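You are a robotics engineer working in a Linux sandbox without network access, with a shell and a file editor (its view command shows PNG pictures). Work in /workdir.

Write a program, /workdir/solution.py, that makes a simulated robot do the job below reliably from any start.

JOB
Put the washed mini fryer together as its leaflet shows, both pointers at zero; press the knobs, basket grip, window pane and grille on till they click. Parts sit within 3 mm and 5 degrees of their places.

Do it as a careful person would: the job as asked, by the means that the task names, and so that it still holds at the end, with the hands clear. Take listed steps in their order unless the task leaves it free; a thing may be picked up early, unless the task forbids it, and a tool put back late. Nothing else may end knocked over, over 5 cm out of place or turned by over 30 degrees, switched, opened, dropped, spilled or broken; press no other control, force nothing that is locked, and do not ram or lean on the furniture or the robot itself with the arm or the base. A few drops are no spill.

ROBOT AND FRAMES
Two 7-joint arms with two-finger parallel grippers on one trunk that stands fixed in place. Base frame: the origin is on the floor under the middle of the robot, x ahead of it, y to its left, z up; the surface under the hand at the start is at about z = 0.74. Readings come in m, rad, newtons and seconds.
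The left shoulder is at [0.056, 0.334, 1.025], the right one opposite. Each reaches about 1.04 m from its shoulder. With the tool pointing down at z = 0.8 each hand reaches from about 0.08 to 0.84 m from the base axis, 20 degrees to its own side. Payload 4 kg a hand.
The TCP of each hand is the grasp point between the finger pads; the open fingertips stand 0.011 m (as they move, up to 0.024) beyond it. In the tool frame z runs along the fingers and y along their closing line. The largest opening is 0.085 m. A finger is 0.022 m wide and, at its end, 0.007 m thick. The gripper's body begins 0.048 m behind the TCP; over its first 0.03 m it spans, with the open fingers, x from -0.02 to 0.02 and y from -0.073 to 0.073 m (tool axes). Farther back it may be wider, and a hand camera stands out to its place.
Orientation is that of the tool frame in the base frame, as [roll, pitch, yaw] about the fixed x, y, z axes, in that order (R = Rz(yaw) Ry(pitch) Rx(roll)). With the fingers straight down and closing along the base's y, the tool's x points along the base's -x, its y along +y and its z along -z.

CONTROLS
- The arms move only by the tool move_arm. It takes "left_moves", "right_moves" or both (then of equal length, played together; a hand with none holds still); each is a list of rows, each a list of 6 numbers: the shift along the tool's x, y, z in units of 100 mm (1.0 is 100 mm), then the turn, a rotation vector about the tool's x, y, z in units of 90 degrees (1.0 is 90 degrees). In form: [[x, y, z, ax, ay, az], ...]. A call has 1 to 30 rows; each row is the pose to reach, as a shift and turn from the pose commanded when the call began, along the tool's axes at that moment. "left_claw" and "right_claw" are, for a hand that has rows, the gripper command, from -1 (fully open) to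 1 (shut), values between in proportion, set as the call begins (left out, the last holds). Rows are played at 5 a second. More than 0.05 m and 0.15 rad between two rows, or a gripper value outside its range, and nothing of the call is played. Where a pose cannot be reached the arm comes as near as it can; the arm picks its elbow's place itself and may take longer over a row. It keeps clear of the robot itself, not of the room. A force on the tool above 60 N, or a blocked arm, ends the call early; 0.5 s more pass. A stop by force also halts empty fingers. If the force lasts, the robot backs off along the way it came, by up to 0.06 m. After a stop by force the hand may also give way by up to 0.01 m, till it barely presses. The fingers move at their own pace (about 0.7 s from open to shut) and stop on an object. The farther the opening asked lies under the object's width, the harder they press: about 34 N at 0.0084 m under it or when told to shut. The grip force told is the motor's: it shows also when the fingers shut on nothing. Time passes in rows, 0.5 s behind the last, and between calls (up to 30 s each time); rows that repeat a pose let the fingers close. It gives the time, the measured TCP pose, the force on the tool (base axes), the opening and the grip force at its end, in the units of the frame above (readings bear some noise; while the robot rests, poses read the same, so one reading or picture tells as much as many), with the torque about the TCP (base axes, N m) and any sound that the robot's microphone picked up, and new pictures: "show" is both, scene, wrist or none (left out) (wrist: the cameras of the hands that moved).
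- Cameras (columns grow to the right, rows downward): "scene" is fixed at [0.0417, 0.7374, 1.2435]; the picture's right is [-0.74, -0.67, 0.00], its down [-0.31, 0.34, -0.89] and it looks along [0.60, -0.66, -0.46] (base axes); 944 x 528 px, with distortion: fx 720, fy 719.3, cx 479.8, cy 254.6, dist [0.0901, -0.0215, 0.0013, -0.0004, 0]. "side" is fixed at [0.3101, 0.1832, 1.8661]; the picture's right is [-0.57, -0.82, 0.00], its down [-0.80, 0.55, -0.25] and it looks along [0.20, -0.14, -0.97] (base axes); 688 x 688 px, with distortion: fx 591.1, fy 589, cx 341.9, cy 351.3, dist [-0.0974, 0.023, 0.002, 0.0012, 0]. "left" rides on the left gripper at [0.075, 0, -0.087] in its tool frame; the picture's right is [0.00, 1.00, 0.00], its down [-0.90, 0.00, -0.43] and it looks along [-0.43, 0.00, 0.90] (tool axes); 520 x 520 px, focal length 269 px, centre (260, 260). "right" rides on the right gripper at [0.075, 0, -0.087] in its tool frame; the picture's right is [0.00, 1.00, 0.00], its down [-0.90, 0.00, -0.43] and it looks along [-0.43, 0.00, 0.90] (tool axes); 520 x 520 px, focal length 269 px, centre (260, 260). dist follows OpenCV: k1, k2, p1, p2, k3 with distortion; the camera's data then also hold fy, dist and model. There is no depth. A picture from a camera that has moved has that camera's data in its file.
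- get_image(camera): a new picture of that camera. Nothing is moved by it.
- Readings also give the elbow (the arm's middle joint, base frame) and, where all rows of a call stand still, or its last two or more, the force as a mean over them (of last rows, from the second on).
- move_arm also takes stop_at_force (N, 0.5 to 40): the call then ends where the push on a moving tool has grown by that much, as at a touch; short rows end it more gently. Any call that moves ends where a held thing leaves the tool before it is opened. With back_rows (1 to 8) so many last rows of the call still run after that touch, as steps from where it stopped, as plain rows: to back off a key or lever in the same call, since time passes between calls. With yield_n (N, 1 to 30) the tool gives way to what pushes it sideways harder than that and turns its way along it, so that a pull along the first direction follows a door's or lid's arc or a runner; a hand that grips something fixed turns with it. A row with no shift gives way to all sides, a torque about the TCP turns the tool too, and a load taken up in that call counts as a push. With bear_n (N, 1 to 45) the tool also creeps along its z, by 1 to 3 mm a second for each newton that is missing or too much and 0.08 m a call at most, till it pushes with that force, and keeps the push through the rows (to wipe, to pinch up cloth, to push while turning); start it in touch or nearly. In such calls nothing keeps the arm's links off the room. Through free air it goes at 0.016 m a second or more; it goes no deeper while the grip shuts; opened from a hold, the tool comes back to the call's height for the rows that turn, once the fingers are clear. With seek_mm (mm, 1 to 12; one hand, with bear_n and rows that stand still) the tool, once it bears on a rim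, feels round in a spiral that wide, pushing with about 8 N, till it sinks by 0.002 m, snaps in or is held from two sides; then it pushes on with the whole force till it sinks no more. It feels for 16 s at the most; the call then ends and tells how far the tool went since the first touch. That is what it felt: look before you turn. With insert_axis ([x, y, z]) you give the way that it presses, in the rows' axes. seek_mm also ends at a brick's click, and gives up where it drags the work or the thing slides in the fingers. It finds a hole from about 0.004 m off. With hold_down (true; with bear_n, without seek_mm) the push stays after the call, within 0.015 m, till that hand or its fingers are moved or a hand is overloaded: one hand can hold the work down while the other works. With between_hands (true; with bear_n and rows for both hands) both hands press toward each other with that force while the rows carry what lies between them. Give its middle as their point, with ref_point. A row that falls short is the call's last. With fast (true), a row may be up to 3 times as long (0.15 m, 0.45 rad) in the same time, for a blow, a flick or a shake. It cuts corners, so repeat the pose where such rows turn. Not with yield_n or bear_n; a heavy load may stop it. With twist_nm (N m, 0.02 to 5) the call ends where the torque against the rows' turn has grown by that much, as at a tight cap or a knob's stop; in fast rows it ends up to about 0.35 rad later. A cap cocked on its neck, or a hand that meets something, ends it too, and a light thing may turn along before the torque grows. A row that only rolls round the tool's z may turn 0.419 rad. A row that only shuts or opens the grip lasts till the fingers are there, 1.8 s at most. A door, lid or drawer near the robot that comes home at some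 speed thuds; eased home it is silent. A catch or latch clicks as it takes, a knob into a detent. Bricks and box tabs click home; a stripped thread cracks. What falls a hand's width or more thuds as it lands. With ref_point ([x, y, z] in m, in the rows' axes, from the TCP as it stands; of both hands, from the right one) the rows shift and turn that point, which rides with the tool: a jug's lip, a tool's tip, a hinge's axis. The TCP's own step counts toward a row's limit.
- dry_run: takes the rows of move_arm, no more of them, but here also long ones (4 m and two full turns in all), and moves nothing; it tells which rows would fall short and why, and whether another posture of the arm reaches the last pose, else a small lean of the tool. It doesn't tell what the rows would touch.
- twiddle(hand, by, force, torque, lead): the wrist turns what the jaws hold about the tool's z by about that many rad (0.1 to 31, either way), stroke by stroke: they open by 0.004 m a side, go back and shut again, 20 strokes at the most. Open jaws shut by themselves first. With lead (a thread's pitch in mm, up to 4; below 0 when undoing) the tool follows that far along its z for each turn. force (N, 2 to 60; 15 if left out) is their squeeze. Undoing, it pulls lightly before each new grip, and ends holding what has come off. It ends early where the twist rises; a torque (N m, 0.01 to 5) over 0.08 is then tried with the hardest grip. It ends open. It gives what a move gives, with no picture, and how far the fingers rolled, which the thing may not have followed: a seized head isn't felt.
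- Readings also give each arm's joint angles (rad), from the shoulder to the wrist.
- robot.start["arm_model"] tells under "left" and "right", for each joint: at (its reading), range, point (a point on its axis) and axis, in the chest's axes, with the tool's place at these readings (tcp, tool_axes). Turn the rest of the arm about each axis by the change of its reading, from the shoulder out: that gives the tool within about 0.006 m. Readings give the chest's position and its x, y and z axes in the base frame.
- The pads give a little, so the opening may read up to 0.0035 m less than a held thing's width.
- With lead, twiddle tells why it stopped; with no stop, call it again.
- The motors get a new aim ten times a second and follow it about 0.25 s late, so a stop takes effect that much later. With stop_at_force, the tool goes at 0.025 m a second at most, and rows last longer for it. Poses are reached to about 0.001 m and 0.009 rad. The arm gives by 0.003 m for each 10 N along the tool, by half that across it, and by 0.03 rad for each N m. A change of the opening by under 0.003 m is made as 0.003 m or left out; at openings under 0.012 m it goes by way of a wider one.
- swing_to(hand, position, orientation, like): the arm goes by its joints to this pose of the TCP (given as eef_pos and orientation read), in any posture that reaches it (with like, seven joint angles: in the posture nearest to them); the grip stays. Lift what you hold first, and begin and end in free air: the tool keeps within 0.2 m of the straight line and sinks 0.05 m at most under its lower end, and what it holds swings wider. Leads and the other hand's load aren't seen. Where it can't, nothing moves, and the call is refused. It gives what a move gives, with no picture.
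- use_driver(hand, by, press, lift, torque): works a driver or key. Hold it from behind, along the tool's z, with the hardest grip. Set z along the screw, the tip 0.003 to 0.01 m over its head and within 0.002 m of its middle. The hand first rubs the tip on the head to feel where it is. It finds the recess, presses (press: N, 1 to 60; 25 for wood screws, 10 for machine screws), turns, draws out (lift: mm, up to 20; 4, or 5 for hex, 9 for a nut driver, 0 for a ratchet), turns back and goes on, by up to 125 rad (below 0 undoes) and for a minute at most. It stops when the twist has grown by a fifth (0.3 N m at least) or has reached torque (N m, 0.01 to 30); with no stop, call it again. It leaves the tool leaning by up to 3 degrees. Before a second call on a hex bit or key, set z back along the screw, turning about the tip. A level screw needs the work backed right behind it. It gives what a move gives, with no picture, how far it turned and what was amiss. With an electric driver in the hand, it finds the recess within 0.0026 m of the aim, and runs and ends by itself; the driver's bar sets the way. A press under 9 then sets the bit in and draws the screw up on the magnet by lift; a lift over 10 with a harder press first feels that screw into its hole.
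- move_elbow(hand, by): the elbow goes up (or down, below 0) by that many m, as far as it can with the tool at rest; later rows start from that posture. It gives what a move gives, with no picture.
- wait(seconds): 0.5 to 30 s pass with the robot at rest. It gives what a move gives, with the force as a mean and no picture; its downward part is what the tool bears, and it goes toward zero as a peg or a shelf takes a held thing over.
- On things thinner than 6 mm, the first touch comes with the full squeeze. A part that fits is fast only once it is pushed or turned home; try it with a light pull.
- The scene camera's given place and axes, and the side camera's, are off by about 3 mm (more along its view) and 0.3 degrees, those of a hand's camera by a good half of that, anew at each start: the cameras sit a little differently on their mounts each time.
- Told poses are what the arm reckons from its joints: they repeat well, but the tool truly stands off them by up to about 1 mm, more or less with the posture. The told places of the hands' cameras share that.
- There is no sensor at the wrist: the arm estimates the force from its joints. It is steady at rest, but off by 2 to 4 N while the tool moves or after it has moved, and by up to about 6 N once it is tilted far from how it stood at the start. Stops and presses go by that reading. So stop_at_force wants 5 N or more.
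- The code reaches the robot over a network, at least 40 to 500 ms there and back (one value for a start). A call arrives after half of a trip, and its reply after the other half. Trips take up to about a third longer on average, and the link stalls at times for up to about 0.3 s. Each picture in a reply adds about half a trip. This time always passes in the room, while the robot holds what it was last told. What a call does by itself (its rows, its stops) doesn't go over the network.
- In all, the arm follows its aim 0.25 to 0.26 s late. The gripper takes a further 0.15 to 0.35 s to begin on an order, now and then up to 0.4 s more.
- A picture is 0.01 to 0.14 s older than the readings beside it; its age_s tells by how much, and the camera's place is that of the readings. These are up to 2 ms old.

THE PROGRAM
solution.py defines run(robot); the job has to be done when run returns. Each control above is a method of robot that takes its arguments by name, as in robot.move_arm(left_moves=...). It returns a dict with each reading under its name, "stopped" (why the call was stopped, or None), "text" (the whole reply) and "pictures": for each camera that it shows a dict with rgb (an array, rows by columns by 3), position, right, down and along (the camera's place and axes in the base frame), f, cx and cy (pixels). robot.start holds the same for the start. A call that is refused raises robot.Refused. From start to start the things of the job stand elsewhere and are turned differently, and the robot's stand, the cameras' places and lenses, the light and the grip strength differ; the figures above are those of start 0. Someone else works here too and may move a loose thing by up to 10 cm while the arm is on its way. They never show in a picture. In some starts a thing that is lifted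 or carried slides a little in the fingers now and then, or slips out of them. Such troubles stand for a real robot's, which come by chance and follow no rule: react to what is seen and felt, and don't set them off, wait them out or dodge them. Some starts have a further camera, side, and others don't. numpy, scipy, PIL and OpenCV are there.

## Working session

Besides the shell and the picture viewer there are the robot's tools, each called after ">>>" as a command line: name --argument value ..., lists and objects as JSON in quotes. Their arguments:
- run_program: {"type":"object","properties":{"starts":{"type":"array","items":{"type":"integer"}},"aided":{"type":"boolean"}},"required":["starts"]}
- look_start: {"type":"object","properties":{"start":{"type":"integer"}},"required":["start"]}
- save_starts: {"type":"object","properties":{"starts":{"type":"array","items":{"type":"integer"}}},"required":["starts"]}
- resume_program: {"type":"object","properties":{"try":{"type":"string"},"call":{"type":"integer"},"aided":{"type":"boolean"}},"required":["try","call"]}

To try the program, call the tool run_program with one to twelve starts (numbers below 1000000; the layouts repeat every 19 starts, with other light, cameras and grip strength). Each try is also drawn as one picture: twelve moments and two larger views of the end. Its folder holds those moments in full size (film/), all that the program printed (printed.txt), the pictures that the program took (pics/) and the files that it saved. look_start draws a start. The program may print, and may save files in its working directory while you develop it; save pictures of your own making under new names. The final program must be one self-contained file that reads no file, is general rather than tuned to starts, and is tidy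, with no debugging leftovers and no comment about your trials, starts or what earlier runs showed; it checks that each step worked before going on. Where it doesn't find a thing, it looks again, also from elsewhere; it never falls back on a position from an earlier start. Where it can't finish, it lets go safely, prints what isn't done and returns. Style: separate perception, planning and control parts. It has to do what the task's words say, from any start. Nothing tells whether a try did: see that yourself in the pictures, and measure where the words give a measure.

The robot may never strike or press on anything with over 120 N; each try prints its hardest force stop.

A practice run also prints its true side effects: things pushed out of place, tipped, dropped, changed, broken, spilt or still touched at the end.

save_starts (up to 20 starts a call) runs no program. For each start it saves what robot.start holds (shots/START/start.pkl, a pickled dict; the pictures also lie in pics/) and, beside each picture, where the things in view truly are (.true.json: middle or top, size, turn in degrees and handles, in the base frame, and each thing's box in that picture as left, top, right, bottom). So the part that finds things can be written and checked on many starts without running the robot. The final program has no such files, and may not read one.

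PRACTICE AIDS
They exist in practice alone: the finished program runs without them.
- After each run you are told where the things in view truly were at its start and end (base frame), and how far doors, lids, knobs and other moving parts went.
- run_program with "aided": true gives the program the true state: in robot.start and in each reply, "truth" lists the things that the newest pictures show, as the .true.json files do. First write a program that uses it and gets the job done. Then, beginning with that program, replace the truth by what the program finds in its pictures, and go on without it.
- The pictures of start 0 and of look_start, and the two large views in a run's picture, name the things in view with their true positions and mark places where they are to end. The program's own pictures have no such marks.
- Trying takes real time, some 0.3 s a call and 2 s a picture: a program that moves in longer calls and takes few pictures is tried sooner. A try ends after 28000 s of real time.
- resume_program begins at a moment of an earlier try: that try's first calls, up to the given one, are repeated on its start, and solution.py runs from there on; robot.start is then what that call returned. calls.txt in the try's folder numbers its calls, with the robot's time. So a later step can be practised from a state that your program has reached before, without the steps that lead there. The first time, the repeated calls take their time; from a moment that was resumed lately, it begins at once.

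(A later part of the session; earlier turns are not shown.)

```bash
cd /workdir; cat src/15_shapes.py src/16_models.py
```

```text
# ======================================================================================
# Perception: what the parts look like
# ======================================================================================

DARK, ANY, LIGHT = -1, 0, 1


@dataclass(frozen=True)
class Block:
    """An upright block with rounded corners; one without height is a mark on a face."""
    x: float
    y: float
    length: float
    breadth: float
    radius: float
    bottom: float
    top: float
    tone: int = DARK        # how it stands out from what lies round it; None if it only blanks its part's edges
    flare: float = 0.0      # how much farther out its sides stand at the bottom
    wall: float = 0.0       # the width of its rim, if it is open at the top
    hole: int = None        # how the opening stands out from the rim, if it does
    crease: int = None      # how the top stands out from the sides, if it does
    taper: float = 0.0      # by what share its breadth grows from one end to the other

    def ring(self, z, out=0.0):
        """The corners of its outline, anticlockwise."""
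        radius = max(self.radius + out, 0.01)
        reach = np.array([self.length, self.breadth]) / 2 + out - radius
        arc = np.linspace(0, 90, 2 + min(int(self.radius / 1.5), 5))
        x, y = np.transpose([reach * signs + radius * np.array([np.cos(a), np.sin(a)])
                             for quarter, signs in enumerate(((1, 1), (-1, 1), (-1, -1), (1, -1)))
                             for a in np.radians(90 * quarter + arc)])
        return np.column_stack([self.x + x, self.y + y * (1 + self.taper * x / self.length), np.full(len(x), z)]) * MM

    def edges(self):
        """Start, end, the normals of the two faces that meet there and its tone as outline and as crease."""
        height = self.top - self.bottom
        top, bottom, inner = self.ring(self.top), self.ring(self.bottom, self.flare), self.ring(self.top, -self.wall)
        sides = np.cross(np.roll(top, -1, axis=0) - top, top - bottom if height else UP)
        sides /= np.maximum(np.linalg.norm(sides, axis=1, keepdims=True), 1e-12)
        real = np.flatnonzero(np.linalg.norm(sides, axis=1) > 0.5)
        for this, following in zip(real, np.roll(real, -1)):
            end = (this + 1) % len(top)
            yield top[this], top[end], UP, sides[this] * bool(height), self.tone, self.crease
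            if height:
                yield bottom[this], bottom[end], sides[this], -UP, self.tone, None
                yield bottom[end], top[end], sides[this], sides[following], self.tone, None
            if self.hole is not None:
                yield inner[this], inner[end], UP, 0 * UP, self.hole, None

    def span(self, starts, eye, inset):
        """The shares of their way between which lines from `starts` to `eye` run inside it."""
        around = np.array([(np.cos(a), np.sin(a), 0) for a in np.radians(range(0, 360, 45))])
        normals = np.vstack([around, UP, -UP])
        reach = np.array([self.length, self.breadth, 0]) / 2 - self.radius
        limits = np.append(abs(around) @ reach + self.radius + self.flare / 2 - inset,
                           (self.top - self.bottom + inset, 0)) * MM
        slopes = (eye - starts) @ normals.T
        shares = (limits - starts @ normals.T) / np.where(abs(slopes) < 1e-9, 1e-9, slopes)
        return (np.where(slopes <= -1e-9, shares, 0).max(axis=1), np.where(slopes > -1e-9, shares, 1).min(axis=1))

    def hides(self, points, eye):
        """Which of the points, given in its part's frame, it hides from the eye."""
        origin = np.array([self.x, self.y, self.bottom]) * MM
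        starts, eye = points - origin, eye - origin
        enter, leave = self.span(starts, eye, 0.0)
        hidden = (leave - enter) * np.linalg.norm(eye - starts, axis=1) > 1.5 * MM
        if self.wall:
            first, last = self.span(starts, eye, self.wall)
            hidden &= (first > enter + 0.002) | (last < leave - 0.002)
        return hidden


@dataclass(frozen=True)
class Stroke:
    """A line that is seen from the side `normal`, with a face of the given tone on its left."""
    corners: tuple
    normal: tuple
    tone: int

    def edges(self):
        corners = np.array(self.corners) * MM
        for start, end in zip(corners, corners[1:]):
            yield start, end, np.array(self.normal), 0 * UP, self.tone, None


class Shape:
    """A thing's blocks and points along their edges, of which the share `sure` shows in any light."""

    def __init__(self, *pieces, spacing, sure=0.8):
        self.sure = sure
        self.solids = {index: piece for index, piece in enumerate(pieces)
                       if isinstance(piece, Block) and piece.top > piece.bottom}
        rows = []
        for owner, piece in enumerate(pieces):
            for start, end, first, second, tone, crease in piece.edges():
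                length = np.linalg.norm(end - start) / MM
                count = 0 if tone is None else int(np.ceil(length / spacing - 0.02))
                rows += [(start + (step + 0.5) / count * (end - start), (end - start) / length / MM, first, second, tone,
                          crease is not None, crease or ANY, length / count / spacing, owner) for step in range(count)]
        (self.points, self.tangents, self.first, self.second, self.tones, self.creased, self.crease_tones,
         self.weights, self.owners) = map(np.array, zip(*rows))
        self.radius = np.percentile(np.linalg.norm(self.points[:, :2], axis=1), 80)

    def facing(self, eye):
        """The edge points that show to an eye: their numbers, tangents (inside on the left) and tones."""
        sight = eye - self.points
        first, second = (np.einsum('ij,ij->i', normals, sight) > 0 for normals in (self.first, self.second))
        shown = np.flatnonzero((first != second) | first & self.creased)
        tones = np.where(first & second, self.crease_tones, self.tones)
        return shown, self.tangents[shown] * np.where(first[shown], 1, -1)[:, None], tones[shown]

    def hides(self, points, eye, owners=None):
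        hidden = np.zeros(len(points), bool)
        for index, block in self.solids.items():
            if block.tone is not None or owners is not None:
                hidden |= block.hides(points, eye) & (owners != index)
        return hidden

    def hulls(self):
        return [np.vstack([block.ring(block.bottom, block.flare), block.ring(block.top)]) for block in self.solids.values()]


FINGER_PADS = Shape(*(
    Stroke([(x, side * y, z) for x, y, z in corners[::side]], np.multiply(normal, (1, side, 1)), tone)
    for side in (1, -1) for corners, normal, tone in (
        (((11, 43.8, 5.4), (11, 43.8, -26.05), (11, 48.9, -26.05), (11, 48.9, -4.6)), (1, 0, 0), LIGHT),
        (((11, 48.9, 7.4), (11, 43, 7.4)), (1, 0, 0), DARK),
        (((6, 42.5, 11.4), (-7, 42.5, 11.4)), (0, -1, 0), DARK),
        (((-11, 42.5, 7.4), (-11, 42.5, -24)), (0, -1, 0), DARK))), spacing=1.5)


def mark(x, y, length, breadth, radius, z, tone):
    return Block(x, y, length, breadth, radius, z, z, tone)


SHAPES = {
    'leaflet': Shape(
        Stroke(((61, 210, 265), (-96.6, 210, 4.2), (-96.6, -210, 4.2), (61, -210, 265)), (-0.86, 0, 0.52), LIGHT), spacing=6),
    'housing': Shape(
        Block(-0.9, 0, 178.9, 149, 21.6, 10, 119.2, LIGHT, wall=2.8, hole=DARK), Block(-0.9, 0, 179.1, 151.4, 22, 0, 10),
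        Block(122, 0, 43.8, 88.8, 6, 0, 72.8, wall=2), Block(94, 0, 12, 88, 0, 0, 73, None),
        Block(-107.7, 0, 34, 39.9, 0, 100, 118.2), *(Block(-0.9, side * 81.8, 78.5, 14, 3, 81.7, 95.7) for side in (-1, 1)),
        spacing=4, sure=0.65),
    'cover': Shape(
        Block(0, 0, 185.8, 156.1, 25.3, 4, 20, ANY, flare=-0.8, crease=LIGHT), mark(-48, 0, 37.5, 87.4, 4, 21.3, DARK),
        Block(0, 0, 13, 82.2, 2.5, 46.1, 51), Block(51.9, 0, 45.4, 89.5, 0, 21.7, 36.2, wall=3),
        *(Block(51.9 + side * 23, 0, 8, 26, 0, 21, 39, None) for side in (-1, 1)), spacing=3, sure=0.73),
    'pan': Shape(
        Block(0, 0, 187.2, 157.3, 25.9, 89.7, 91.7, wall=9.9, hole=DARK), Block(0, 0, 168.6, 138.8, 16, 0, 89.7, flare=2.9, wall=2),
        spacing=4, sure=0.66),
    'heater': Shape(
        Block(81.1, 0, 51.7, 111.9, 8.7, 90.5, 125.5), mark(81.1, 0, 46.5, 106.7, 0, 127.1, LIGHT),
        mark(97.2, 0, 6.4, 6.4, 3.2, 127.1, DARK), *(mark(x, 0, 10.2, 108.4, 0, 8, LIGHT) for x in (-88.5, -23.2)),
        *(mark(-56, y, 54, 3.1, 0, 2, LIGHT) for y in (-50.2, -18.1, 18.1, 50.2)), spacing=3, sure=0.73),
    'basket': Shape(
        mark(24.6, 0, 125.5, 111.5, 14.9, 56, LIGHT), mark(24.6, 0, 122.3, 108.3, 13.3, 56, DARK),
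        Block(-77.7, 0, 22.8, 27.1, 0, 71, 81.6, ANY, crease=ANY), Block(-77.6, 0, 12.4, 11.6, 0, 81.6, 92.1, ANY, crease=ANY),
        *(mark(-53, side * 9.9, 26, 1.75, 0, 78.1, LIGHT) for side in (-1, 1)), spacing=3, sure=0.76),
    'pane': Shape(Block(0, 0, 49.75, 99.8, 11.4, 4.9, 11, wall=8.9, hole=LIGHT), spacing=2),
    'grille': Shape(
        Block(0, 0, 49.5, 94.6, 2, 0, 10.2, ANY, crease=LIGHT),
        *(mark(7.74 * row, side * (16.7 - 6.7 * (row % 2) + 13.4 * slot), 3.6, 9.9, 1.4, 11.3, DARK)
          for row in range(-2, 3) for side in (-1, 1) for slot in range(2 + row % 2)), spacing=2.5, sure=0.75),
    'grip': Shape(
        Block(39.5, 0, 24.7, 22.2, 6.7, 0.6, 16.9), Block(-6.5, 0, 89.5, 19.7, 9.3, 3.8, 16.4, taper=-0.3),
        Block(34, 0, 13, 19, 3, 3, 19, None), mark(13.5, 0, 15.7, 9.8, 0, 19.7, LIGHT), spacing=2),
    'dark pad': Shape(Block(0, 0, 37.6, 81.65, 1, 1.4, 6.3), spacing=2),
    'pale pad': Shape(Block(0, 0, 37.9, 81.75, 1, 1.2, 6.5, ANY, crease=LIGHT), spacing=2),
    'knob': Shape(
        Block(-0.2, 0, 24.1, 24.1, 12.05, 0.25, 15.5, flare=2), mark(-6.8, 0, 13.75, 2.7, 0, 17.3, LIGHT), spacing=1.2, sure=0.84),
}
SHADES = {'pale pad': (0.75, np.inf), 'dark pad': (0, 0.7)}
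# The dark pad shows no edges against the dark ends of the cover's well.
WELL_ENDS = Shape(*(Block(51.9, side * 29, 47, 37, 0, 21, 45) for side in (-1, 1)), spacing=50)
```

```bash
cd /workdir; cat src/20_perception.py src/22_finding.py
```

```text
# ======================================================================================
# Perception: pictures
# ======================================================================================

TOLD_MOUNT = frame(CAMERA_PLACE, CAMERA_AXES)


class Picture:
    """A hand camera's picture with its true place, its edges and what the hand hides in it."""

    def __init__(self, raw, mount, gap):
        axes = Rotation.from_matrix(np.column_stack([raw['right'], raw['down'], raw['along']])).as_matrix()
        self.tool = frame(raw['position'], axes) @ inverse(TOLD_MOUNT)
        self.camera = self.tool @ mount
        self.focal, self.centre = raw['f'], np.array([raw['cx'], raw['cy']]) - 0.5
        self.rgb = np.asarray(raw['rgb'], np.float32)
        red, green, blue = cv2.split(self.rgb)
        self.layers = cv2.merge([(red + green + blue) / 3, 0.7 * (red - 1.12 * blue)])     # lightness, woodiness
        self.masked, self.maps = np.zeros(red.shape, np.uint8), {}
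        if gap is not None:
            self.mask(self.tool, finger_hulls(gap))

    @property
    def eye(self):
        return self.camera[:3, 3]

    def pixels(self, points):
        local = carry(inverse(self.camera), points)
        return local[..., :2] / np.maximum(local[..., 2:], 0.005) * self.focal + self.centre

    def mask(self, pose, hulls):
        for hull in hulls:
            outline = cv2.convexHull(np.round(self.pixels(carry(pose, hull))).astype(np.int32))
            cv2.fillConvexPoly(self.masked, outline, 1)
            cv2.polylines(self.masked, [outline], True, 1, 4)
        self.maps.clear()

    def shows(self, pixels):
        inside = np.all((pixels > 4) & (pixels < np.array(self.masked.shape[::-1]) - 5), axis=-1)
        column, row = np.where(inside[..., None], pixels, 0).astype(int).T
        return inside & (self.masked[row, column] == 0).T

    def outward(self, points, tangents):
        """The pixels of edge points and the directions there that lead out of the thing."""
        pixels = self.pixels(points)
        along = self.pixels(points + 0.001 * tangents) - pixels
        return pixels, along[:, ::-1] * (-1, 1) / np.maximum(np.linalg.norm(along, axis=1, keepdims=True), 1e-9)

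    def nearest_edges(self, pixels, normals, tones, reach):
        """For each pixel, how far along its normal a fitting edge lies, and how clear that is (0 to 1)."""
        steps = np.arange(-reach - 3, reach + 3.1, 0.5)
        profile = 0
        for aside in (-1.2, 0, 1.2):
            spots = (pixels + aside * normals[:, ::-1] * (-1, 1))[:, None] + steps[:, None] * normals[:, None]
            profile += cv2.remap(self.layers, spots.astype(np.float32), None, cv2.INTER_LINEAR, None, cv2.BORDER_REPLICATE) / 3
        slopes = 2 * ndimage.gaussian_filter1d(profile, 1.3, axis=1, order=1, mode='nearest')
        strength = edge_strength(slopes[..., 0], slopes[..., 1], tones[:, None])
        before, here, after = strength[:, :-2], strength[:, 1:-1], strength[:, 2:]
        offsets = steps[1:-1] + 0.25 * (before - after) / np.minimum(before - 2 * here + after, -1e-6)
        contrast = here / (profile[:, 1:-1, 0] + 30)
        clear = (here > before) & (here >= after) & (abs(offsets) < reach + 0.5)
        clear = clear * contrast ** 2 / (contrast ** 2 + FAINT ** 2)
        best = np.argmax(clear * contrast ** 0.3 / (1 + (offsets / reach) ** 2), axis=1)
        chosen = np.arange(len(pixels)), best
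        return np.where(clear[chosen] > 0, offsets[chosen], 0), clear[chosen]


FAINT = 0.035


def edge_strength(lighter, woodier, tones):
    """How much a change of lightness and colour, going outward, looks like the edge of a thing of that tone."""
    return np.hypot(np.where(tones == ANY, lighter, np.maximum(-tones * lighter, 0)), np.maximum(woodier, 0))


def finger_hulls(gap):
    """Point sets that enclose the palm and the links of the fingers, in the tool's frame."""
    tip, half = finger_reach(gap) / MM, gap / 2 / MM
    links = ((20, ((0, -50), (25, -50), (45, -58), (45, -75), (0, -75))),
             (11, ((half, tip - 1), (half + 7, tip - 1), (half + 7, tip - 38), (half, tip - 38))),
             (7, ((half + 7, tip - 10), (half + 13, tip - 15), (half + 14, tip - 40), (half + 5, tip - 45))),
             (19, ((half + 3, tip - 42), (half + 10, tip - 38), (half + 16, tip - 43), (24, -70), (5, -70))),
             (10, ((half + 5, tip - 38), (half + 28, tip - 47), (68 + half / 5, -60), (60, -80))))
    return [np.array([(x, side * y, z) for x in (-depth, depth) for y, z in outline]) * MM
            for depth, outline in links for side in (-1, 1)]


# ======================================================================================
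# Perception: fitting
# ======================================================================================

@dataclass
class Sighting:
    pose: np.ndarray
    support: float          # the share of the edges in view that were found
    seen: float             # the share of the edges that face the camera and are in view


def edges_in_view(shape, pose, picture, others):
    """The shape's edge points that nothing hides: places, tangents, tones and weights."""
    eye = carry(inverse(pose), picture.eye)
    shown, tangents, tones = shape.facing(eye)
    clear = ~shape.hides(shape.points[shown], eye, shape.owners[shown])
    whole = shape.weights[shown][clear].sum()
    points = carry(pose, shape.points[shown])
    clear &= picture.shows(picture.pixels(points))
    for other, place in others:
        into = inverse(place)
        clear[clear] = ~other.hides(carry(into, points[clear]), carry(into, picture.eye))
    return shape.points[shown][clear], tangents[clear], tones[clear], shape.weights[shown][clear], whole


def refine(shape, pictures, pose, prior, spread, others=(), reaches=(5, 4, 3, 2, 2, 1.5, 1.5), pivot=None):
    """Fit a shape's edges to the pictures, starting from `pose`.

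    `spread` tells how far it is likely to be from `prior`: in mm along and degrees about the axes
    of `pivot`, a frame that is the part's own unless it is given.
    """
    pivot = prior if pivot is None else pivot
    stiffness = 1 / (np.array(spread, float) * np.repeat((MM, np.pi / 180), 3)) ** 2
    for turn_number, reach in enumerate(reaches):
        if turn_number in (0, 3):
            views = [(picture, *edges_in_view(shape, pose, picture, others)) for picture in pictures]
            views = [view for view in views if len(view[1]) > 3]
            if not views:
                return Sighting(pose, 0.0, 0.0)
        moved = inverse(pivot) @ pose @ inverse(prior) @ pivot
        drift = np.concatenate([moved[:3, 3], Rotation.from_matrix(moved[:3, :3]).as_rotvec()])
        matrix, pull, found = np.diag(stiffness), -stiffness * drift, 0.0
        for picture, points, tangents, tones, weights, _ in views:
            placed = carry(pose, points)
            pixels, normals = picture.outward(placed, tangents @ pose[:3, :3].T)
            offsets, clear = picture.nearest_edges(pixels, normals, tones, reach)
            local = carry(inverse(picture.camera), placed)
            slope = np.column_stack([normals, -np.sum(normals * local[:, :2], axis=1) / local[:, 2]])
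            slope = (slope * picture.focal / local[:, 2:]) @ picture.camera[:3, :3].T @ pivot[:3, :3]
            rows = np.hstack([slope, np.cross(carry(inverse(pivot), placed) - drift[:3], slope)])
            trust = weights * clear / (1 + (offsets / (0.4 * reach)) ** 2)
            matrix += rows.T @ (rows * trust[:, None])
            pull += rows.T @ (offsets * trust)
            found += np.sum(weights * clear / (1 + offsets ** 4))
        step = np.linalg.solve(matrix, pull)
        moved = frame(drift[:3] + step[:3], turn(np.degrees(step[3:])) @ turn(np.degrees(drift[3:])))
        pose = pivot @ moved @ inverse(pivot) @ prior
    in_view = [view[4].sum() for view in views]
    return Sighting(pose, found / sum(in_view), max(part / view[5] for part, view in zip(in_view, views)))


# ======================================================================================
# Perception: searching
# ======================================================================================

DIRECTIONS = 16
UNSEEN = 12             # what an edge that is out of sight counts for, in percent of a clear one


def edge_maps(picture, slack):
    """For each tone and outward direction, how well an edge fits within `slack` pixels of each pixel."""
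    if not picture.maps:
        smooth = cv2.GaussianBlur(picture.layers, None, 0.8)
        across, down = (cv2.Sobel(smooth, -1, dx, 1 - dx, scale=1 / 8) / (smooth[..., :1] + 30) for dx in (1, 0))
        picture.maps[0] = np.zeros((3, DIRECTIONS, *picture.masked.shape), np.uint8)
        for direction in range(DIRECTIONS):
            cos, sin = (float(function(2 * np.pi * direction / DIRECTIONS)) for function in (np.cos, np.sin))
            outward, sideways = cos * across + sin * down, cos * down - sin * across
            askew = 1.3 * np.hypot(sideways[..., 0], sideways[..., 1])
            for tone in (DARK, ANY, LIGHT):
                contrast = np.maximum(edge_strength(outward[..., 0], outward[..., 1], np.array(tone)) - askew, 0) ** 2
                picture.maps[0][tone, direction] = cv2.GaussianBlur(100 * contrast / (contrast + FAINT ** 2), None, 0.7)
    if slack not in picture.maps:
        disc = cv2.getStructuringElement(cv2.MORPH_ELLIPSE, (2 * slack + 1,) * 2)
        maps = np.array([[cv2.dilate(layer, disc) for layer in layers] for layers in picture.maps[0]], np.int8)
        maps -= (0.7 * maps[ANY].mean(axis=0) + UNSEEN).astype(np.int8)
        maps[..., picture.masked > 0] = maps[..., [0, -1], :] = maps[..., [0, -1]] = 0
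        picture.maps[slack] = maps
    return picture.maps[slack]


def rate(shape, pictures, pose, shifts, slack, count=48):
    """How well the shape's edges fit at `pose`, moved by each of the `shifts`."""
    total = np.zeros(len(shifts))
    for picture in pictures:
        maps = edge_maps(picture, slack)
        shown, tangents, tones = shape.facing(carry(inverse(pose), picture.eye))
        if len(shown):
            marks = np.cumsum(shape.weights[shown])
            chosen = np.searchsorted(marks, (np.arange(count) + 0.5) / count * marks[-1])
            points = carry(pose, shape.points[shown[chosen]])
            normals = picture.outward(points, tangents[chosen] @ pose[:3, :3].T)[1]
            directions = np.round(np.arctan2(normals[:, 1], normals[:, 0]) / 2 / np.pi * DIRECTIONS).astype(np.int32)
            local = (carry(inverse(picture.camera), points).T[:, :, None].astype(np.float32)
                     + np.ascontiguousarray((shifts @ picture.camera[:3, :3]).T[:, None], np.float32))
            scale = np.float32(picture.focal) / np.maximum(local[2], 0.005)
            columns, rows = (np.clip(local[axis] * scale + np.float32(picture.centre[axis] + 0.5), 0, size - 1).astype(np.int32)
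                             for axis, size in enumerate(picture.masked.shape[::-1]))
            layer = (tones[chosen].astype(np.int32) % 3 * DIRECTIONS + directions % DIRECTIONS) * maps.shape[2]
            total += maps.take((rows + layer[:, None]) * maps.shape[3] + columns).sum(axis=0) / count / 100
    return total


def grid(*ranges):
    """All the shifts within (reach, step) in mm along each axis."""
    return np.array(list(product(*(np.arange(-reach, reach + step / 2, step) for reach, step in ranges)))) * MM


def calibrate_mount(raw):
    """The camera's true pose on the tool, from where it sees the wide open fingers; None if it doesn't."""
    picture = Picture(raw, TOLD_MOUNT, None)
    shifts = grid((5, 0.5), (5, 0.5), (9, 1)) @ picture.camera[:3, :3].T
    guess = frame(shifts[rate(FINGER_PADS, [picture], picture.tool, shifts, 1, 64).argmax()]) @ picture.tool
    sighting = refine(FINGER_PADS, [picture], guess, picture.tool, (2, 2, 4, 0.1, 0.1, 0.1), pivot=picture.camera,
                      reaches=(2, 2, 1.5, 1.5))
    return inverse(sighting.pose) @ picture.camera if sighting.support > 0.65 else None


# ======================================================================================
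# Perception: finding the parts
# ======================================================================================

BENCH = np.array([(0.36, -0.53), (0.96, 0.45)])     # the corners of the stretch of table that is searched
TILE = 0.2
# How far a part may be from a guess, in mm along and degrees about the base's axes:
STEADY = (3, 3, 0.3, 0.1, 0.1, 15)      # it has kept its height and its tilt
LEVEL = (3, 3, 6, 0.1, 0.1, 15)         # it has kept its tilt
LOOSE = (3, 3, 5, 5, 5, 15)
GLIMPSE = 0.15          # with less than this share of its edges in view, nothing can be said about a part


def known(things, part):
    return [thing for thing in things if thing is not part and thing.pose is not None]


def occluders(part, things):
    others = [(SHAPES[thing.kind_name], thing.pose) for thing in known(things, part)]
    if part.kind_name == 'dark pad' and part.host.pose is not None:
        others.append((WELL_ENDS, part.host.pose))
    return others


def share_in_view(part, picture, things):
    *_, weights, whole = edges_in_view(SHAPES[part.kind_name], part.pose, picture, occluders(part, things))
    return weights.sum() / max(whole, 1)


def has_its_shade(part, pose, picture):
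    """Whether a pad is as light or as dark as it should be, compared with what lies round it."""
    if part.kind_name not in SHADES:
        return True
    levels = []
    for across in ((-8, 0, 8), (-38, -33, 33, 38)):
        pixels = picture.pixels(carry(pose, np.array(list(product(across, range(-30, 31, 6), [7]))) * MM))
        columns, rows = pixels[picture.shows(pixels)].astype(int).T
        levels.append(np.median(picture.layers[rows, columns, 0]) if len(rows) else np.nan)
    least, most = SHADES[part.kind_name]
    return least < levels[0] / levels[1] < most


def fit_part(part, pictures, things, guess, spread):
    pivot = frame(carry(guess, part.kind.middle))
    return refine(SHAPES[part.kind_name], pictures, guess, guess, spread, occluders(part, things), pivot=pivot)


def best_start(shape, pictures, poses, shifts):
    """Of all the poses, each moved by all the shifts, the one at which the shape's edges fit best."""
    scores = np.array([rate(shape, pictures, pose, shifts, 2, 96) for pose in poses])
    pose, shift = np.unravel_index(scores.argmax(), scores.shape)
    return frame(shifts[shift]) @ poses[pose]


def follow(part, pictures, things, guess, spread=STEADY):
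    """Fit a part that lies within a centimetre of `guess`."""
    shape = SHAPES[part.kind_name]
    poses = [swung(guess, carry(guess, part.kind.middle), UP * np.degrees(0.002 * step / shape.radius)) for step in range(-3, 4)]
    start = best_start(shape, pictures, poses, grid((9, 1.5), (9, 1.5), (0, 1)))
    near, far = (fit_part(part, pictures, things, pose, spread) for pose in (guess, start))
    return far if far.support > near.support + 0.02 else near


def confirm(part, pictures, things, sighting, leniency=0.0):
    """The sighting with the support that the pictures give it one by one; None if that isn't enough."""
    views = [fit_part(part, [picture], things, sighting.pose, STEADY) for picture in pictures]
    seen = np.array([view.seen for view in views])
    if seen.max() < GLIMPSE or not has_its_shade(part, sighting.pose, pictures[seen.argmax()]):
        return None
    support = np.average([view.support for view in views], weights=seen ** 2)
    clearest = views[int(np.argmax(seen * [view.support for view in views]))]
    return Sighting(clearest.pose, support, seen.sum()) if support > SHAPES[part.kind_name].sure - leniency else None


def measure(part, pictures, things):
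    """Where exactly a part is, and whether it lies otherwise than was thought; None if it isn't there."""
    steady = follow(part, pictures, things, part.pose, LEVEL if part.kind.perch and not part.on_fryer else STEADY)
    loose = follow(part, pictures, things, steady.pose, LOOSE)
    changed = loose.support > steady.support + 0.07
    sighting = confirm(part, pictures, things, loose if changed else steady, leniency=0.08)
    return sighting and (sighting.pose, changed)


def gauge(part, picture):
    """Where a held part is, which may have slid down in the fingers or, held by one end, sagged."""
    shape, guess = SHAPES[part.kind_name], part.pose
    pivot = frame(picture.tool[:3, 3], guess[:3, :3])
    lever = np.clip(carry(inverse(pivot) @ guess, part.kind.middle)[0] / 0.03, -1, 1)
    poses = [swung(guess, pivot[:3, 3], guess[:3, 1] * lever * angle) for angle in (0, 1.5, 3, 4.5, 6, 8)]
    start = best_start(shape, [picture], poses, grid((0, 1), (0, 1), (9, 1)) - UP * 0.007)
    spread = (0.7, 0.7, 6, 0.3, 0.3 + 3 * abs(lever), np.degrees(0.0005 / shape.radius))
    near, far = (refine(shape, [picture], pose, guess, spread, pivot=pivot) for pose in (guess, start))
    return far if far.support > near.support + 0.04 else near


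def likely_poses(part, pictures, things, rests, area, heights):
    """The poses between the corners `area` at which the part's edges fit, the best first."""
    shape = SHAPES[part.kind_name]
    slack = 2 + int(np.searchsorted((0.02, 0.07), shape.radius))
    step = 2.2 * slack
    yaws = np.linspace(0, part.kind.period, int(part.kind.period / np.degrees(1.3 * step * MM / shape.radius)), endpoint=False)
    counts = np.ceil(np.ptp(area, axis=0) / TILE - 0.01).astype(int)
    size = np.ptp(area, axis=0) / counts
    found = [np.empty((0, 6))]
    for tile in np.ndindex(*counts):
        middle = np.append(area[0] + (np.array(tile) + 0.5) * size, TABLE + np.mean(heights))
        plane = grid((size[0] / 2 / MM, step), (size[1] / 2 / MM, step), (0, 1))
        shifts = np.vstack([plane + UP * (height - np.mean(heights)) for height in heights])
        for thing in known(things, part):
            if not (thing.fitted and min(heights) > 0.02):
                shifts = shifts[thing.distances(middle + shifts + UP * 0.003) > 0.004]
        showing = [picture for picture in pictures if picture.shows(picture.pixels(middle + shifts)).any()]
        for (number, rest), yaw in product(enumerate(rests if showing else ()), yaws):
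            scores = rate(shape, showing, level(*middle, yaw) @ rest, shifts, slack)
            good = scores > 0.1
            found.append(np.column_stack([scores[good], middle + shifts[good], np.tile((yaw, number), (good.sum(), 1))]))
    found = np.vstack(found)
    while len(found):
        _, x, y, z, yaw, number = found[found[:, 0].argmax()]
        yield level(x, y, z, yaw) @ rests[int(number)]
        found = found[(np.hypot(found[:, 1] - x, found[:, 2] - y) > 0.02) | (found[:, 5] != number)
                      | (abs(wrapped(found[:, 4] - yaw, part.kind.period)) > 3 * yaws[1])]


def search(part, pictures, things, area, heights=None):
    """The pose of a part that stands upright somewhere between the corners `area`, or None."""
    heights = heights or sorted({0.0, part.kind.perch * MM})
    best = None
    for _, pose in zip(range(14), likely_poses(part, pictures, things, [part.kind.resting()], area, heights)):
        sighting = follow(part, pictures, things, pose, LEVEL if len(heights) > 1 else STEADY)
        sighting = confirm(part, pictures, things, sighting) if sighting.support > 0.35 else None
        if sighting and sighting.seen > 0.6 and (not best or sighting.support > best.support):
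            best = sighting
            if best.support > SHAPES[part.kind_name].sure + 0.12:
                break
    return best and best.pose
```

```bash
cd /workdir; cat src/30_planning.py src/40_control.py
```

```text
# ======================================================================================
# Planning
# ======================================================================================

BACK_WALL, SIDE_WALL = 0.985, -0.53
FOOD_SIDE, FOOD_HEIGHT = 0.44, 0.04     # trays stand on the table beyond this y


class Arm:
    """What one arm can reach with its elbow up."""
    UPPER, FORE, WRIST, STRETCH = 0.4208, 0.3143, 0.3095, 0.722

    def __init__(self, hand, start):
        self.side = 1 if hand == 'left' else -1
        self.shoulder = np.array(start['chest position']) + (0.056, 0.334 * self.side, 0)
        self.limits = np.array(start['arm_model'][hand]['range'])
        self.home = frame((0.43, 0.35 * self.side, 1.04), tool_axes(180))

    def to_wrist(self, tool):
        return tool[:3, 3] - self.WRIST * tool[:3, 2] - self.shoulder

    def elbow(self, tool):
        span = self.to_wrist(tool)
        length = min(np.linalg.norm(span), self.UPPER + self.FORE - 0.002)
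        out = span / np.linalg.norm(span)
        over = UP - out * out[2]
        along = (self.UPPER ** 2 - self.FORE ** 2 + length ** 2) / (2 * length)
        return self.shoulder + out * along + over / np.linalg.norm(over) * np.sqrt(self.UPPER ** 2 - along ** 2)

    def joints(self, tool):
        upper = (self.elbow(tool) - self.shoulder) / self.UPPER
        fore = self.to_wrist(tool) - upper * self.UPPER
        fore /= np.linalg.norm(fore)
        hinge = np.cross(upper, fore) / np.linalg.norm(np.cross(upper, fore))
        first, second = (np.column_stack([np.cross(hinge, link), hinge, link]) for link in (upper, fore))
        q1, q2, q3 = Rotation.from_matrix(first).as_euler('ZYZ')
        q5, q6, q7 = Rotation.from_matrix(second.T @ tool[:3, :3] @ turn(UP * 180)).as_euler('ZYZ')
        return np.array([-q1, q2, q3, np.arccos(upper @ fore), q5, q6, q7]) * np.tile((self.side, 1), 4)[:7]

    def reaches(self, tool):
        if not 0.3 < np.linalg.norm(self.to_wrist(tool)) <= self.STRETCH or tool[1, 3] * self.side < -0.2:
            return False
        joints = self.joints(tool)
        margin = np.array([0.05, 0.05, 0.05, 0.05, 0.05, 0.08, 0.35])
        return bool(joints[5] > 0.3 and np.all(joints > self.limits[:, 0] + margin)
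                    and np.all(joints < self.limits[:, 1] - margin))

    def drawn_in(self, tool):
        """The level shift that brings a pose within reach."""
        span = self.to_wrist(tool)
        out = np.linalg.norm(span[:2])
        allowed = np.sqrt(max(self.STRETCH ** 2 - span[2] ** 2, 0.04))
        return np.append(span[:2] * min(allowed / out - 1, 0), 0)

    def unwound(self, tool):
        """The tool's spin, counted so that it doesn't pass the stop of the last joint."""
        span = self.to_wrist(tool)
        bearing = np.degrees(np.arctan2(span[1], span[0]))
        return bearing + (spin_and_lean(tool)[0] - bearing) % 360


class Room:
    """The table, the walls and the blocks of some parts, as things to keep clear of."""

    def __init__(self, parts):
        self.parts = [part for part in parts if part.pose is not None]

    def clearance(self, points, table=True):
        x, y, z = points.T
        return min(BACK_WALL - x.max(), y.min() - SIDE_WALL, z.min() - TABLE if table else 1,
                   np.maximum(FOOD_SIDE - y, z - TABLE - FOOD_HEIGHT).min(),
                   *(part.distances(points).min() for part in self.parts))

    def lift_needed(self, points, margin):
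        """How far the points have to be raised to pass over everything."""
        floor = np.where(points[:, 1] > FOOD_SIDE - margin, TABLE + FOOD_HEIGHT, TABLE + 0.01)
        for part in self.parts:
            heading = level(0, 0, 0, yaw_of(part.pose))
            blocks = carry(inverse(heading) @ part.pose, part.kind.corners).reshape(-1, 8, 3)
            least, most = blocks.min(axis=1), blocks.max(axis=1)
            local = carry(inverse(heading), points)[:, None]
            over = np.all(((local > least - margin) & (local < most + margin))[..., :2], axis=2)
            floor = np.maximum(floor, (over * most[:, 2]).max(axis=1))
        return max((floor + margin - points[:, 2]).max(), 0.0)


def plan_route(room, carriers, start, goal, points, margin=0.02, lowest=0.0):
    """Poses from `start` to `goal` that keep `points`, given in the tool's frame, above everything.

    `carriers` lists the arms that come along, each with its tool's pose in the leading tool's frame.
    """
    arm = carriers[0][0]
    ends = np.array([[*pose[:3, 3], arm.unwound(pose), *spin_and_lean(pose)[1]] for pose in (start, goal)])
    change = ends[1] - ends[0]
    count = 2 + int(max(np.linalg.norm(change[:2]) / 0.015, np.linalg.norm(change[3:]) / 6))
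    line = np.linspace(ends[0], ends[1], count)
    line[:, 2] = max(ends[:, 2].min(), lowest)
    poses = [frame(row[:3], tool_axes(row[3], row[4:])) for row in line]
    for _ in range(3):
        for pose in poses:
            for carrier, offset in carriers:
                pose[:3, 3] += carrier.drawn_in(pose @ offset)
            placed = carry(pose, points)
            pose[:2, 3] += min(BACK_WALL - placed[:, 0].max(), 0), max(SIDE_WALL - placed[:, 1].min(), 0)
        heights = np.array([pose[2, 3] + room.lift_needed(carry(pose, points), margin) for pose in poses])
        heights[[0, -1]] = np.maximum(heights[[0, -1]], ends[:, 2])
        steps = np.maximum(abs(np.arange(count)[:, None] - np.arange(count)) - 1, 0)
        for pose, height in zip(poses, (heights - 0.02 * steps).max(axis=1)):
            pose[2, 3] = height
    return poses + [goal]


def plan_view(room, arms, target, distance, avoid=()):
    """A hand and a pose from which its camera looks down on `target`, as steeply as it can."""
    sight = CAMERA_AXES @ (0, -0.37, 1) / np.hypot(0.37, 1)
    points = hand_points(WIDEST)
    options = []
    for hand, spin, slope in product(HANDS, (180, 225, 135, 270, 90), (0, 8, 16, 24, 32, 40, 50)):
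        out = (target - arms[hand].shoulder)[:2]
        axes = tool_axes(spin, out / np.linalg.norm(out) * slope)
        tool = frame(target - axes @ (sight * distance + CAMERA_PLACE), axes)
        options.append((slope + abs(spin - 180) / 10 + 20 * np.linalg.norm(out), hand, tool))
    for _, hand, tool in sorted(options, key=lambda option: option[0]):
        fresh = all(apart(tool, earlier)[1] > 40 for earlier in avoid)
        if fresh and arms[hand].reaches(tool) and room.clearance(carry(tool, points)) > 0.02:
            return hand, tool
    return None


@dataclass
class Hold:
    """A part, the hands that take it, their poses in its frame and the pose that it is to get."""
    part: Part
    hands: tuple
    grasp: Grasp
    tools: tuple
    goal: np.ndarray
    origin: np.ndarray = None
    lifted: bool = False

    def at(self, pose):
        return {hand: pose @ tool for hand, tool in zip(self.hands, self.tools)}


def grasp_works(parts, arms, hold, pose, opening, rise, floor=TABLE + 0.0005):
    """Whether the hands can come straight down from `rise` to the part at `pose`."""
    others = [part for part in parts if part is not hold.part]
    on_fryer = pose[2, 3] > TABLE + 0.025
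    around_body = Room(others)
    around_fingers = Room([part for part in others if not (on_fryer and part.fitted)])
    for hand, tool in hold.at(pose).items():
        if not (arms[hand].reaches(tool) and arms[hand].reaches(raised(tool, rise))):
            return False
        shut = carry(tool, finger_points(hold.grasp.width))
        if (shut[:, 2].min() < floor
                or around_fingers.clearance(carry(tool, finger_points(opening)), table=False) < 0.002
                or around_body.clearance(carry(tool, body_points(opening))) < 0.005):
            return False
    return True


def plan_hold(parts, arms, part, pose, goals, seating):
    """The cheapest way to take the part at `pose` and bring it to one of `goals`, or None."""
    options = []
    for grasp, goal in product(part.kind.grasps, goals):
        if grasp.seats or not seating:
            turning = abs(wrapped(yaw_of(goal) - yaw_of(pose)))
            for hands in ([HANDS, HANDS[::-1]] if len(grasp.tools) == 2 else [(hand,) for hand in HANDS]):
                hold = Hold(part, hands, grasp, grasp.tools, goal)
                tool = pose @ grasp.tools[0]
                crossing = -100 * sum(arms[hand].side * at[1, 3] for hand, at in hold.at(pose).items())
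                facing = 3 * (tool[1, 0] < -0.5) + 8 * (tool[0, 0] < -0.7)
                options.append((grasp.cost + turning / 10 + crossing + facing, hold))
    rise = part.kind.entry * MM + 0.015 if seating else 0.03
    for _, hold in sorted(options, key=lambda option: option[0]):
        crossed = len(hold.hands) == 2 and any(
            tools['left'][1, 3] < tools['right'][1, 3] + 0.09 or tools['left'][0, 0] < 0
            for tools in (hold.at(pose), hold.at(hold.goal)))
        if (not crossed and grasp_works(parts, arms, hold, pose, hold.grasp.opening, 0.04)
                and grasp_works(parts, arms, hold, hold.goal, hold.grasp.width + 0.008, rise, TABLE - 0.004)):
            return hold
    return None


def bare_spots(parts, part, near):
    """Poses on the bare table around the fryer where the part has room, the nearest first."""
    room = Room([other for other in parts if other is not part])
    spots = [level(x, y, TABLE) for x in np.arange(0.42, 0.71, 0.04) for y in np.arange(-0.38, 0.31, 0.04)]
    spots.sort(key=lambda spot: np.linalg.norm(spot[:2, 3] - near[:2, 3]))
    outline = part.kind.underside + UP * 0.003
    return [spot for spot in spots if room.clearance(carry(spot, outline), table=False) > 0.045]


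def plan_regrasp(parts, arms, part):
    """A hold that takes the part to a bare spot from where it can be taken to its seat, or None."""
    yaws = np.arange(0, 360, part.kind.period)
    for spot in bare_spots(parts, part, part.pose)[:40:2]:
        if plan_hold(parts, arms, part, spot, part.seats(), seating=True):
            hold = plan_hold(parts, arms, part, part.pose, [spot @ level(0, 0, 0, yaw) for yaw in yaws], seating=False)
            if hold:
                return hold
    return None


def plan_rake(parts, arms, part):
    """Hand, opening and the two ends of a stroke that draws a flat part nearer with the fingertips."""
    room = Room([other for other in parts if other is not part])
    outline = carry(part.pose, part.kind.underside)
    middle = outline.mean(axis=0)
    facing = wrapped(yaw_of(part.pose), 90)
    options = []
    for hand, share, slope, sideways, gap, stroke in product(
            HANDS, (1.0, 0.6, 0.0), range(10, 56, 5), (0, -10, 10, -20, 20), (0.04, 0.01), (0.09, 0.05)):
        heading = turn(UP * facing * share)
        tip = middle + heading[:, 0] * (((outline - middle) @ heading[:, 0]).max() + 0.012)
        axes = tool_axes(180 + facing * share, heading[:2, :2] @ (slope, sideways))
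        tool = frame(tip - axes[:, 2] * finger_reach(gap), axes)
        tool = raised(tool, part.pose[2, 3] + 0.002 - carry(tool, finger_points(gap))[:, 2].min())
        cost = (slope + 2 * abs(sideways) + 20 * (1 - share) - 400 * gap - 300 * stroke
                - 100 * arms[hand].side * middle[1])
        options.append((cost, hand, gap, tool, -heading[:, 0] * (stroke + 0.012)))
    for _, hand, gap, tool, pull in sorted(options, key=lambda option: option[0]):
        shifts = [frame(pull * share) for share in (0, 0.25, 0.5, 0.75, 1)]
        if (arms[hand].reaches(raised(tool, 0.03)) and all(arms[hand].reaches(shift @ tool) for shift in shifts)
                and all(room.clearance(carry(shift @ tool, hand_points(gap)), table=False) > 0.006 for shift in shifts)
                and all(room.clearance(carry(shift, outline + UP * 0.003), table=False) > 0.004 for shift in shifts[2:])):
            return hand, gap, tool, shifts[-1] @ tool
    return None


def plan_press(parts, arms, part):
    """Hand, opening and pose with which the fingertips rest on top of the part."""
    *top, gap = np.array(part.kind.press) * MM
    room = Room([other for other in parts if other is not part])
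    for slope, hand, spin in product((0, 5, 10, 15, 20, 25), HANDS[::-1], ACROSS_X if gap else (180, 270, 90)):
        out = (part.pose[:3, 3] - arms[hand].shoulder)[:2]
        axes = tool_axes(yaw_of(part.pose) + spin, out / np.linalg.norm(out) * slope)
        tool = frame(carry(part.pose, top) - axes[:, 2] * finger_reach(gap), axes)
        tips = carry(tool, finger_points(gap))
        touching = tips[tips[:, 2] < tips[:, 2].min() + 0.001].mean(axis=0)
        tool[:3, 3] += carry(part.pose, top) - touching if not gap else UP * (carry(part.pose, top) - touching)
        if arms[hand].reaches(raised(tool, 0.02)) and room.clearance(carry(tool, body_points(gap))) > 0.005:
            return hand, gap, tool
    return None


# ======================================================================================
# Control
# ======================================================================================

class Setback(Exception):
    """A step didn't come off; the part has to be looked for and tried again."""


class Driver:
    """Moves the hands by poses in the base frame and keeps the newest readings."""
    ROWS, ROW_TURN = 30, 7.5

    def __init__(self, robot):
        self.robot = robot
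        self.readings = robot.start
        self.aims = {hand: self.pose(hand) for hand in HANDS}
        self.snapped = False

    def pose(self, hand):
        angles = self.readings[hand + '_orientation']
        return frame(self.readings[hand + '_eef_pos'], Rotation.from_euler('xyz', angles).as_matrix())

    def gap(self, hand):
        return self.readings[hand + '_finger_gap']

    def call(self, control, **arguments):
        try:
            self.readings = getattr(self.robot, control)(**arguments)
        except self.robot.Refused as refusal:
            raise Setback(f'the robot refused a move ({refusal})') from refusal
        self.snapped |= 'snap' in str(self.readings.get('heard', ''))
        return self.readings['stopped']

    def resync(self, hands):
        for hand in hands:
            self.aims[hand] = self.pose(hand)

    def move(self, paths, step=0.04, gap=None, touch=None):
        """Follow each hand's list of poses; True if they got to the end without a stop."""
        legs = [{hand: self.aims[hand] for hand in paths}] + [dict(zip(paths, poses)) for poses in zip(*paths.values())]
        lengths = [max(max(np.divide(apart(a[hand], b[hand]), (step, self.ROW_TURN))) for hand in paths)
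                   for a, b in zip(legs, legs[1:])]
        marks = np.concatenate([[0], np.cumsum(np.maximum(lengths, 1e-6))])
        stations = np.interp(np.linspace(0, marks[-1], 2 + int(marks[-1]))[1:], marks, np.arange(len(legs)))
        rows = []
        for station in [*stations] + [stations[-1]] * (1 if touch else 2):
            leg = min(int(station), len(legs) - 2)
            rows.append({hand: between(legs[leg][hand], legs[leg + 1][hand], station - leg) for hand in paths})
        for first in range(0, len(rows), self.ROWS):
            batch = rows[first:first + self.ROWS]
            arguments = {'stop_at_force': touch} if touch else {}
            for hand in paths:
                arguments[hand + '_moves'] = [self.row(self.aims[hand], poses[hand]) for poses in batch]
                if gap is not None:
                    arguments[hand + '_claw'] = self.claw(gap)
            if stop := self.call('move_arm', **arguments):
                if 'left the tool' in stop:
                    self.call('wait', seconds=1.0)
                self.resync(paths)
                return False
            self.aims.update(batch[-1])
        if any(apart(self.aims[hand], self.pose(hand))[0] > 0.004 for hand in paths) and not touch:
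            self.resync(paths)
        return True

    @staticmethod
    def row(start, goal):
        step = inverse(start) @ goal
        return [*map(float, step[:3, 3] * 10), *map(float, Rotation.from_matrix(step[:3, :3]).as_rotvec(degrees=True) / 90)]

    @staticmethod
    def claw(gap):
        return float(np.clip(1 - 2 * gap / WIDEST, -1, 1))

    def grip(self, hands, gap):
        arguments = {hand + '_moves': [[0.0] * 6] for hand in hands}
        self.call('move_arm', **arguments, **{hand + '_claw': self.claw(gap) for hand in hands})

    def bear(self, hand, force, rows=5, seek=None):
        """Press straight down with this force, feeling round for a hole if `seek` (mm) is given."""
        arguments = {hand + '_moves': [[0.0] * 6] * rows, 'bear_n': force,
                     'insert_axis': (self.pose(hand)[:3, :3].T @ -UP).tolist()}
        self.call('move_arm', **arguments, **({'seek_mm': seek} if seek else {}))
        self.resync([hand])

    def swing(self, hand, tool, joints):
        angles = Rotation.from_matrix(tool[:3, :3]).as_euler('xyz')
        stopped = self.call('swing_to', hand=hand, position=tool[:3, 3].tolist(), orientation=angles.tolist(),
                            like=joints.tolist())
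        self.aims[hand] = self.pose(hand) if stopped else tool

    def photograph(self, hand):
        return self.robot.get_image(camera=hand)['pictures'][hand]
```

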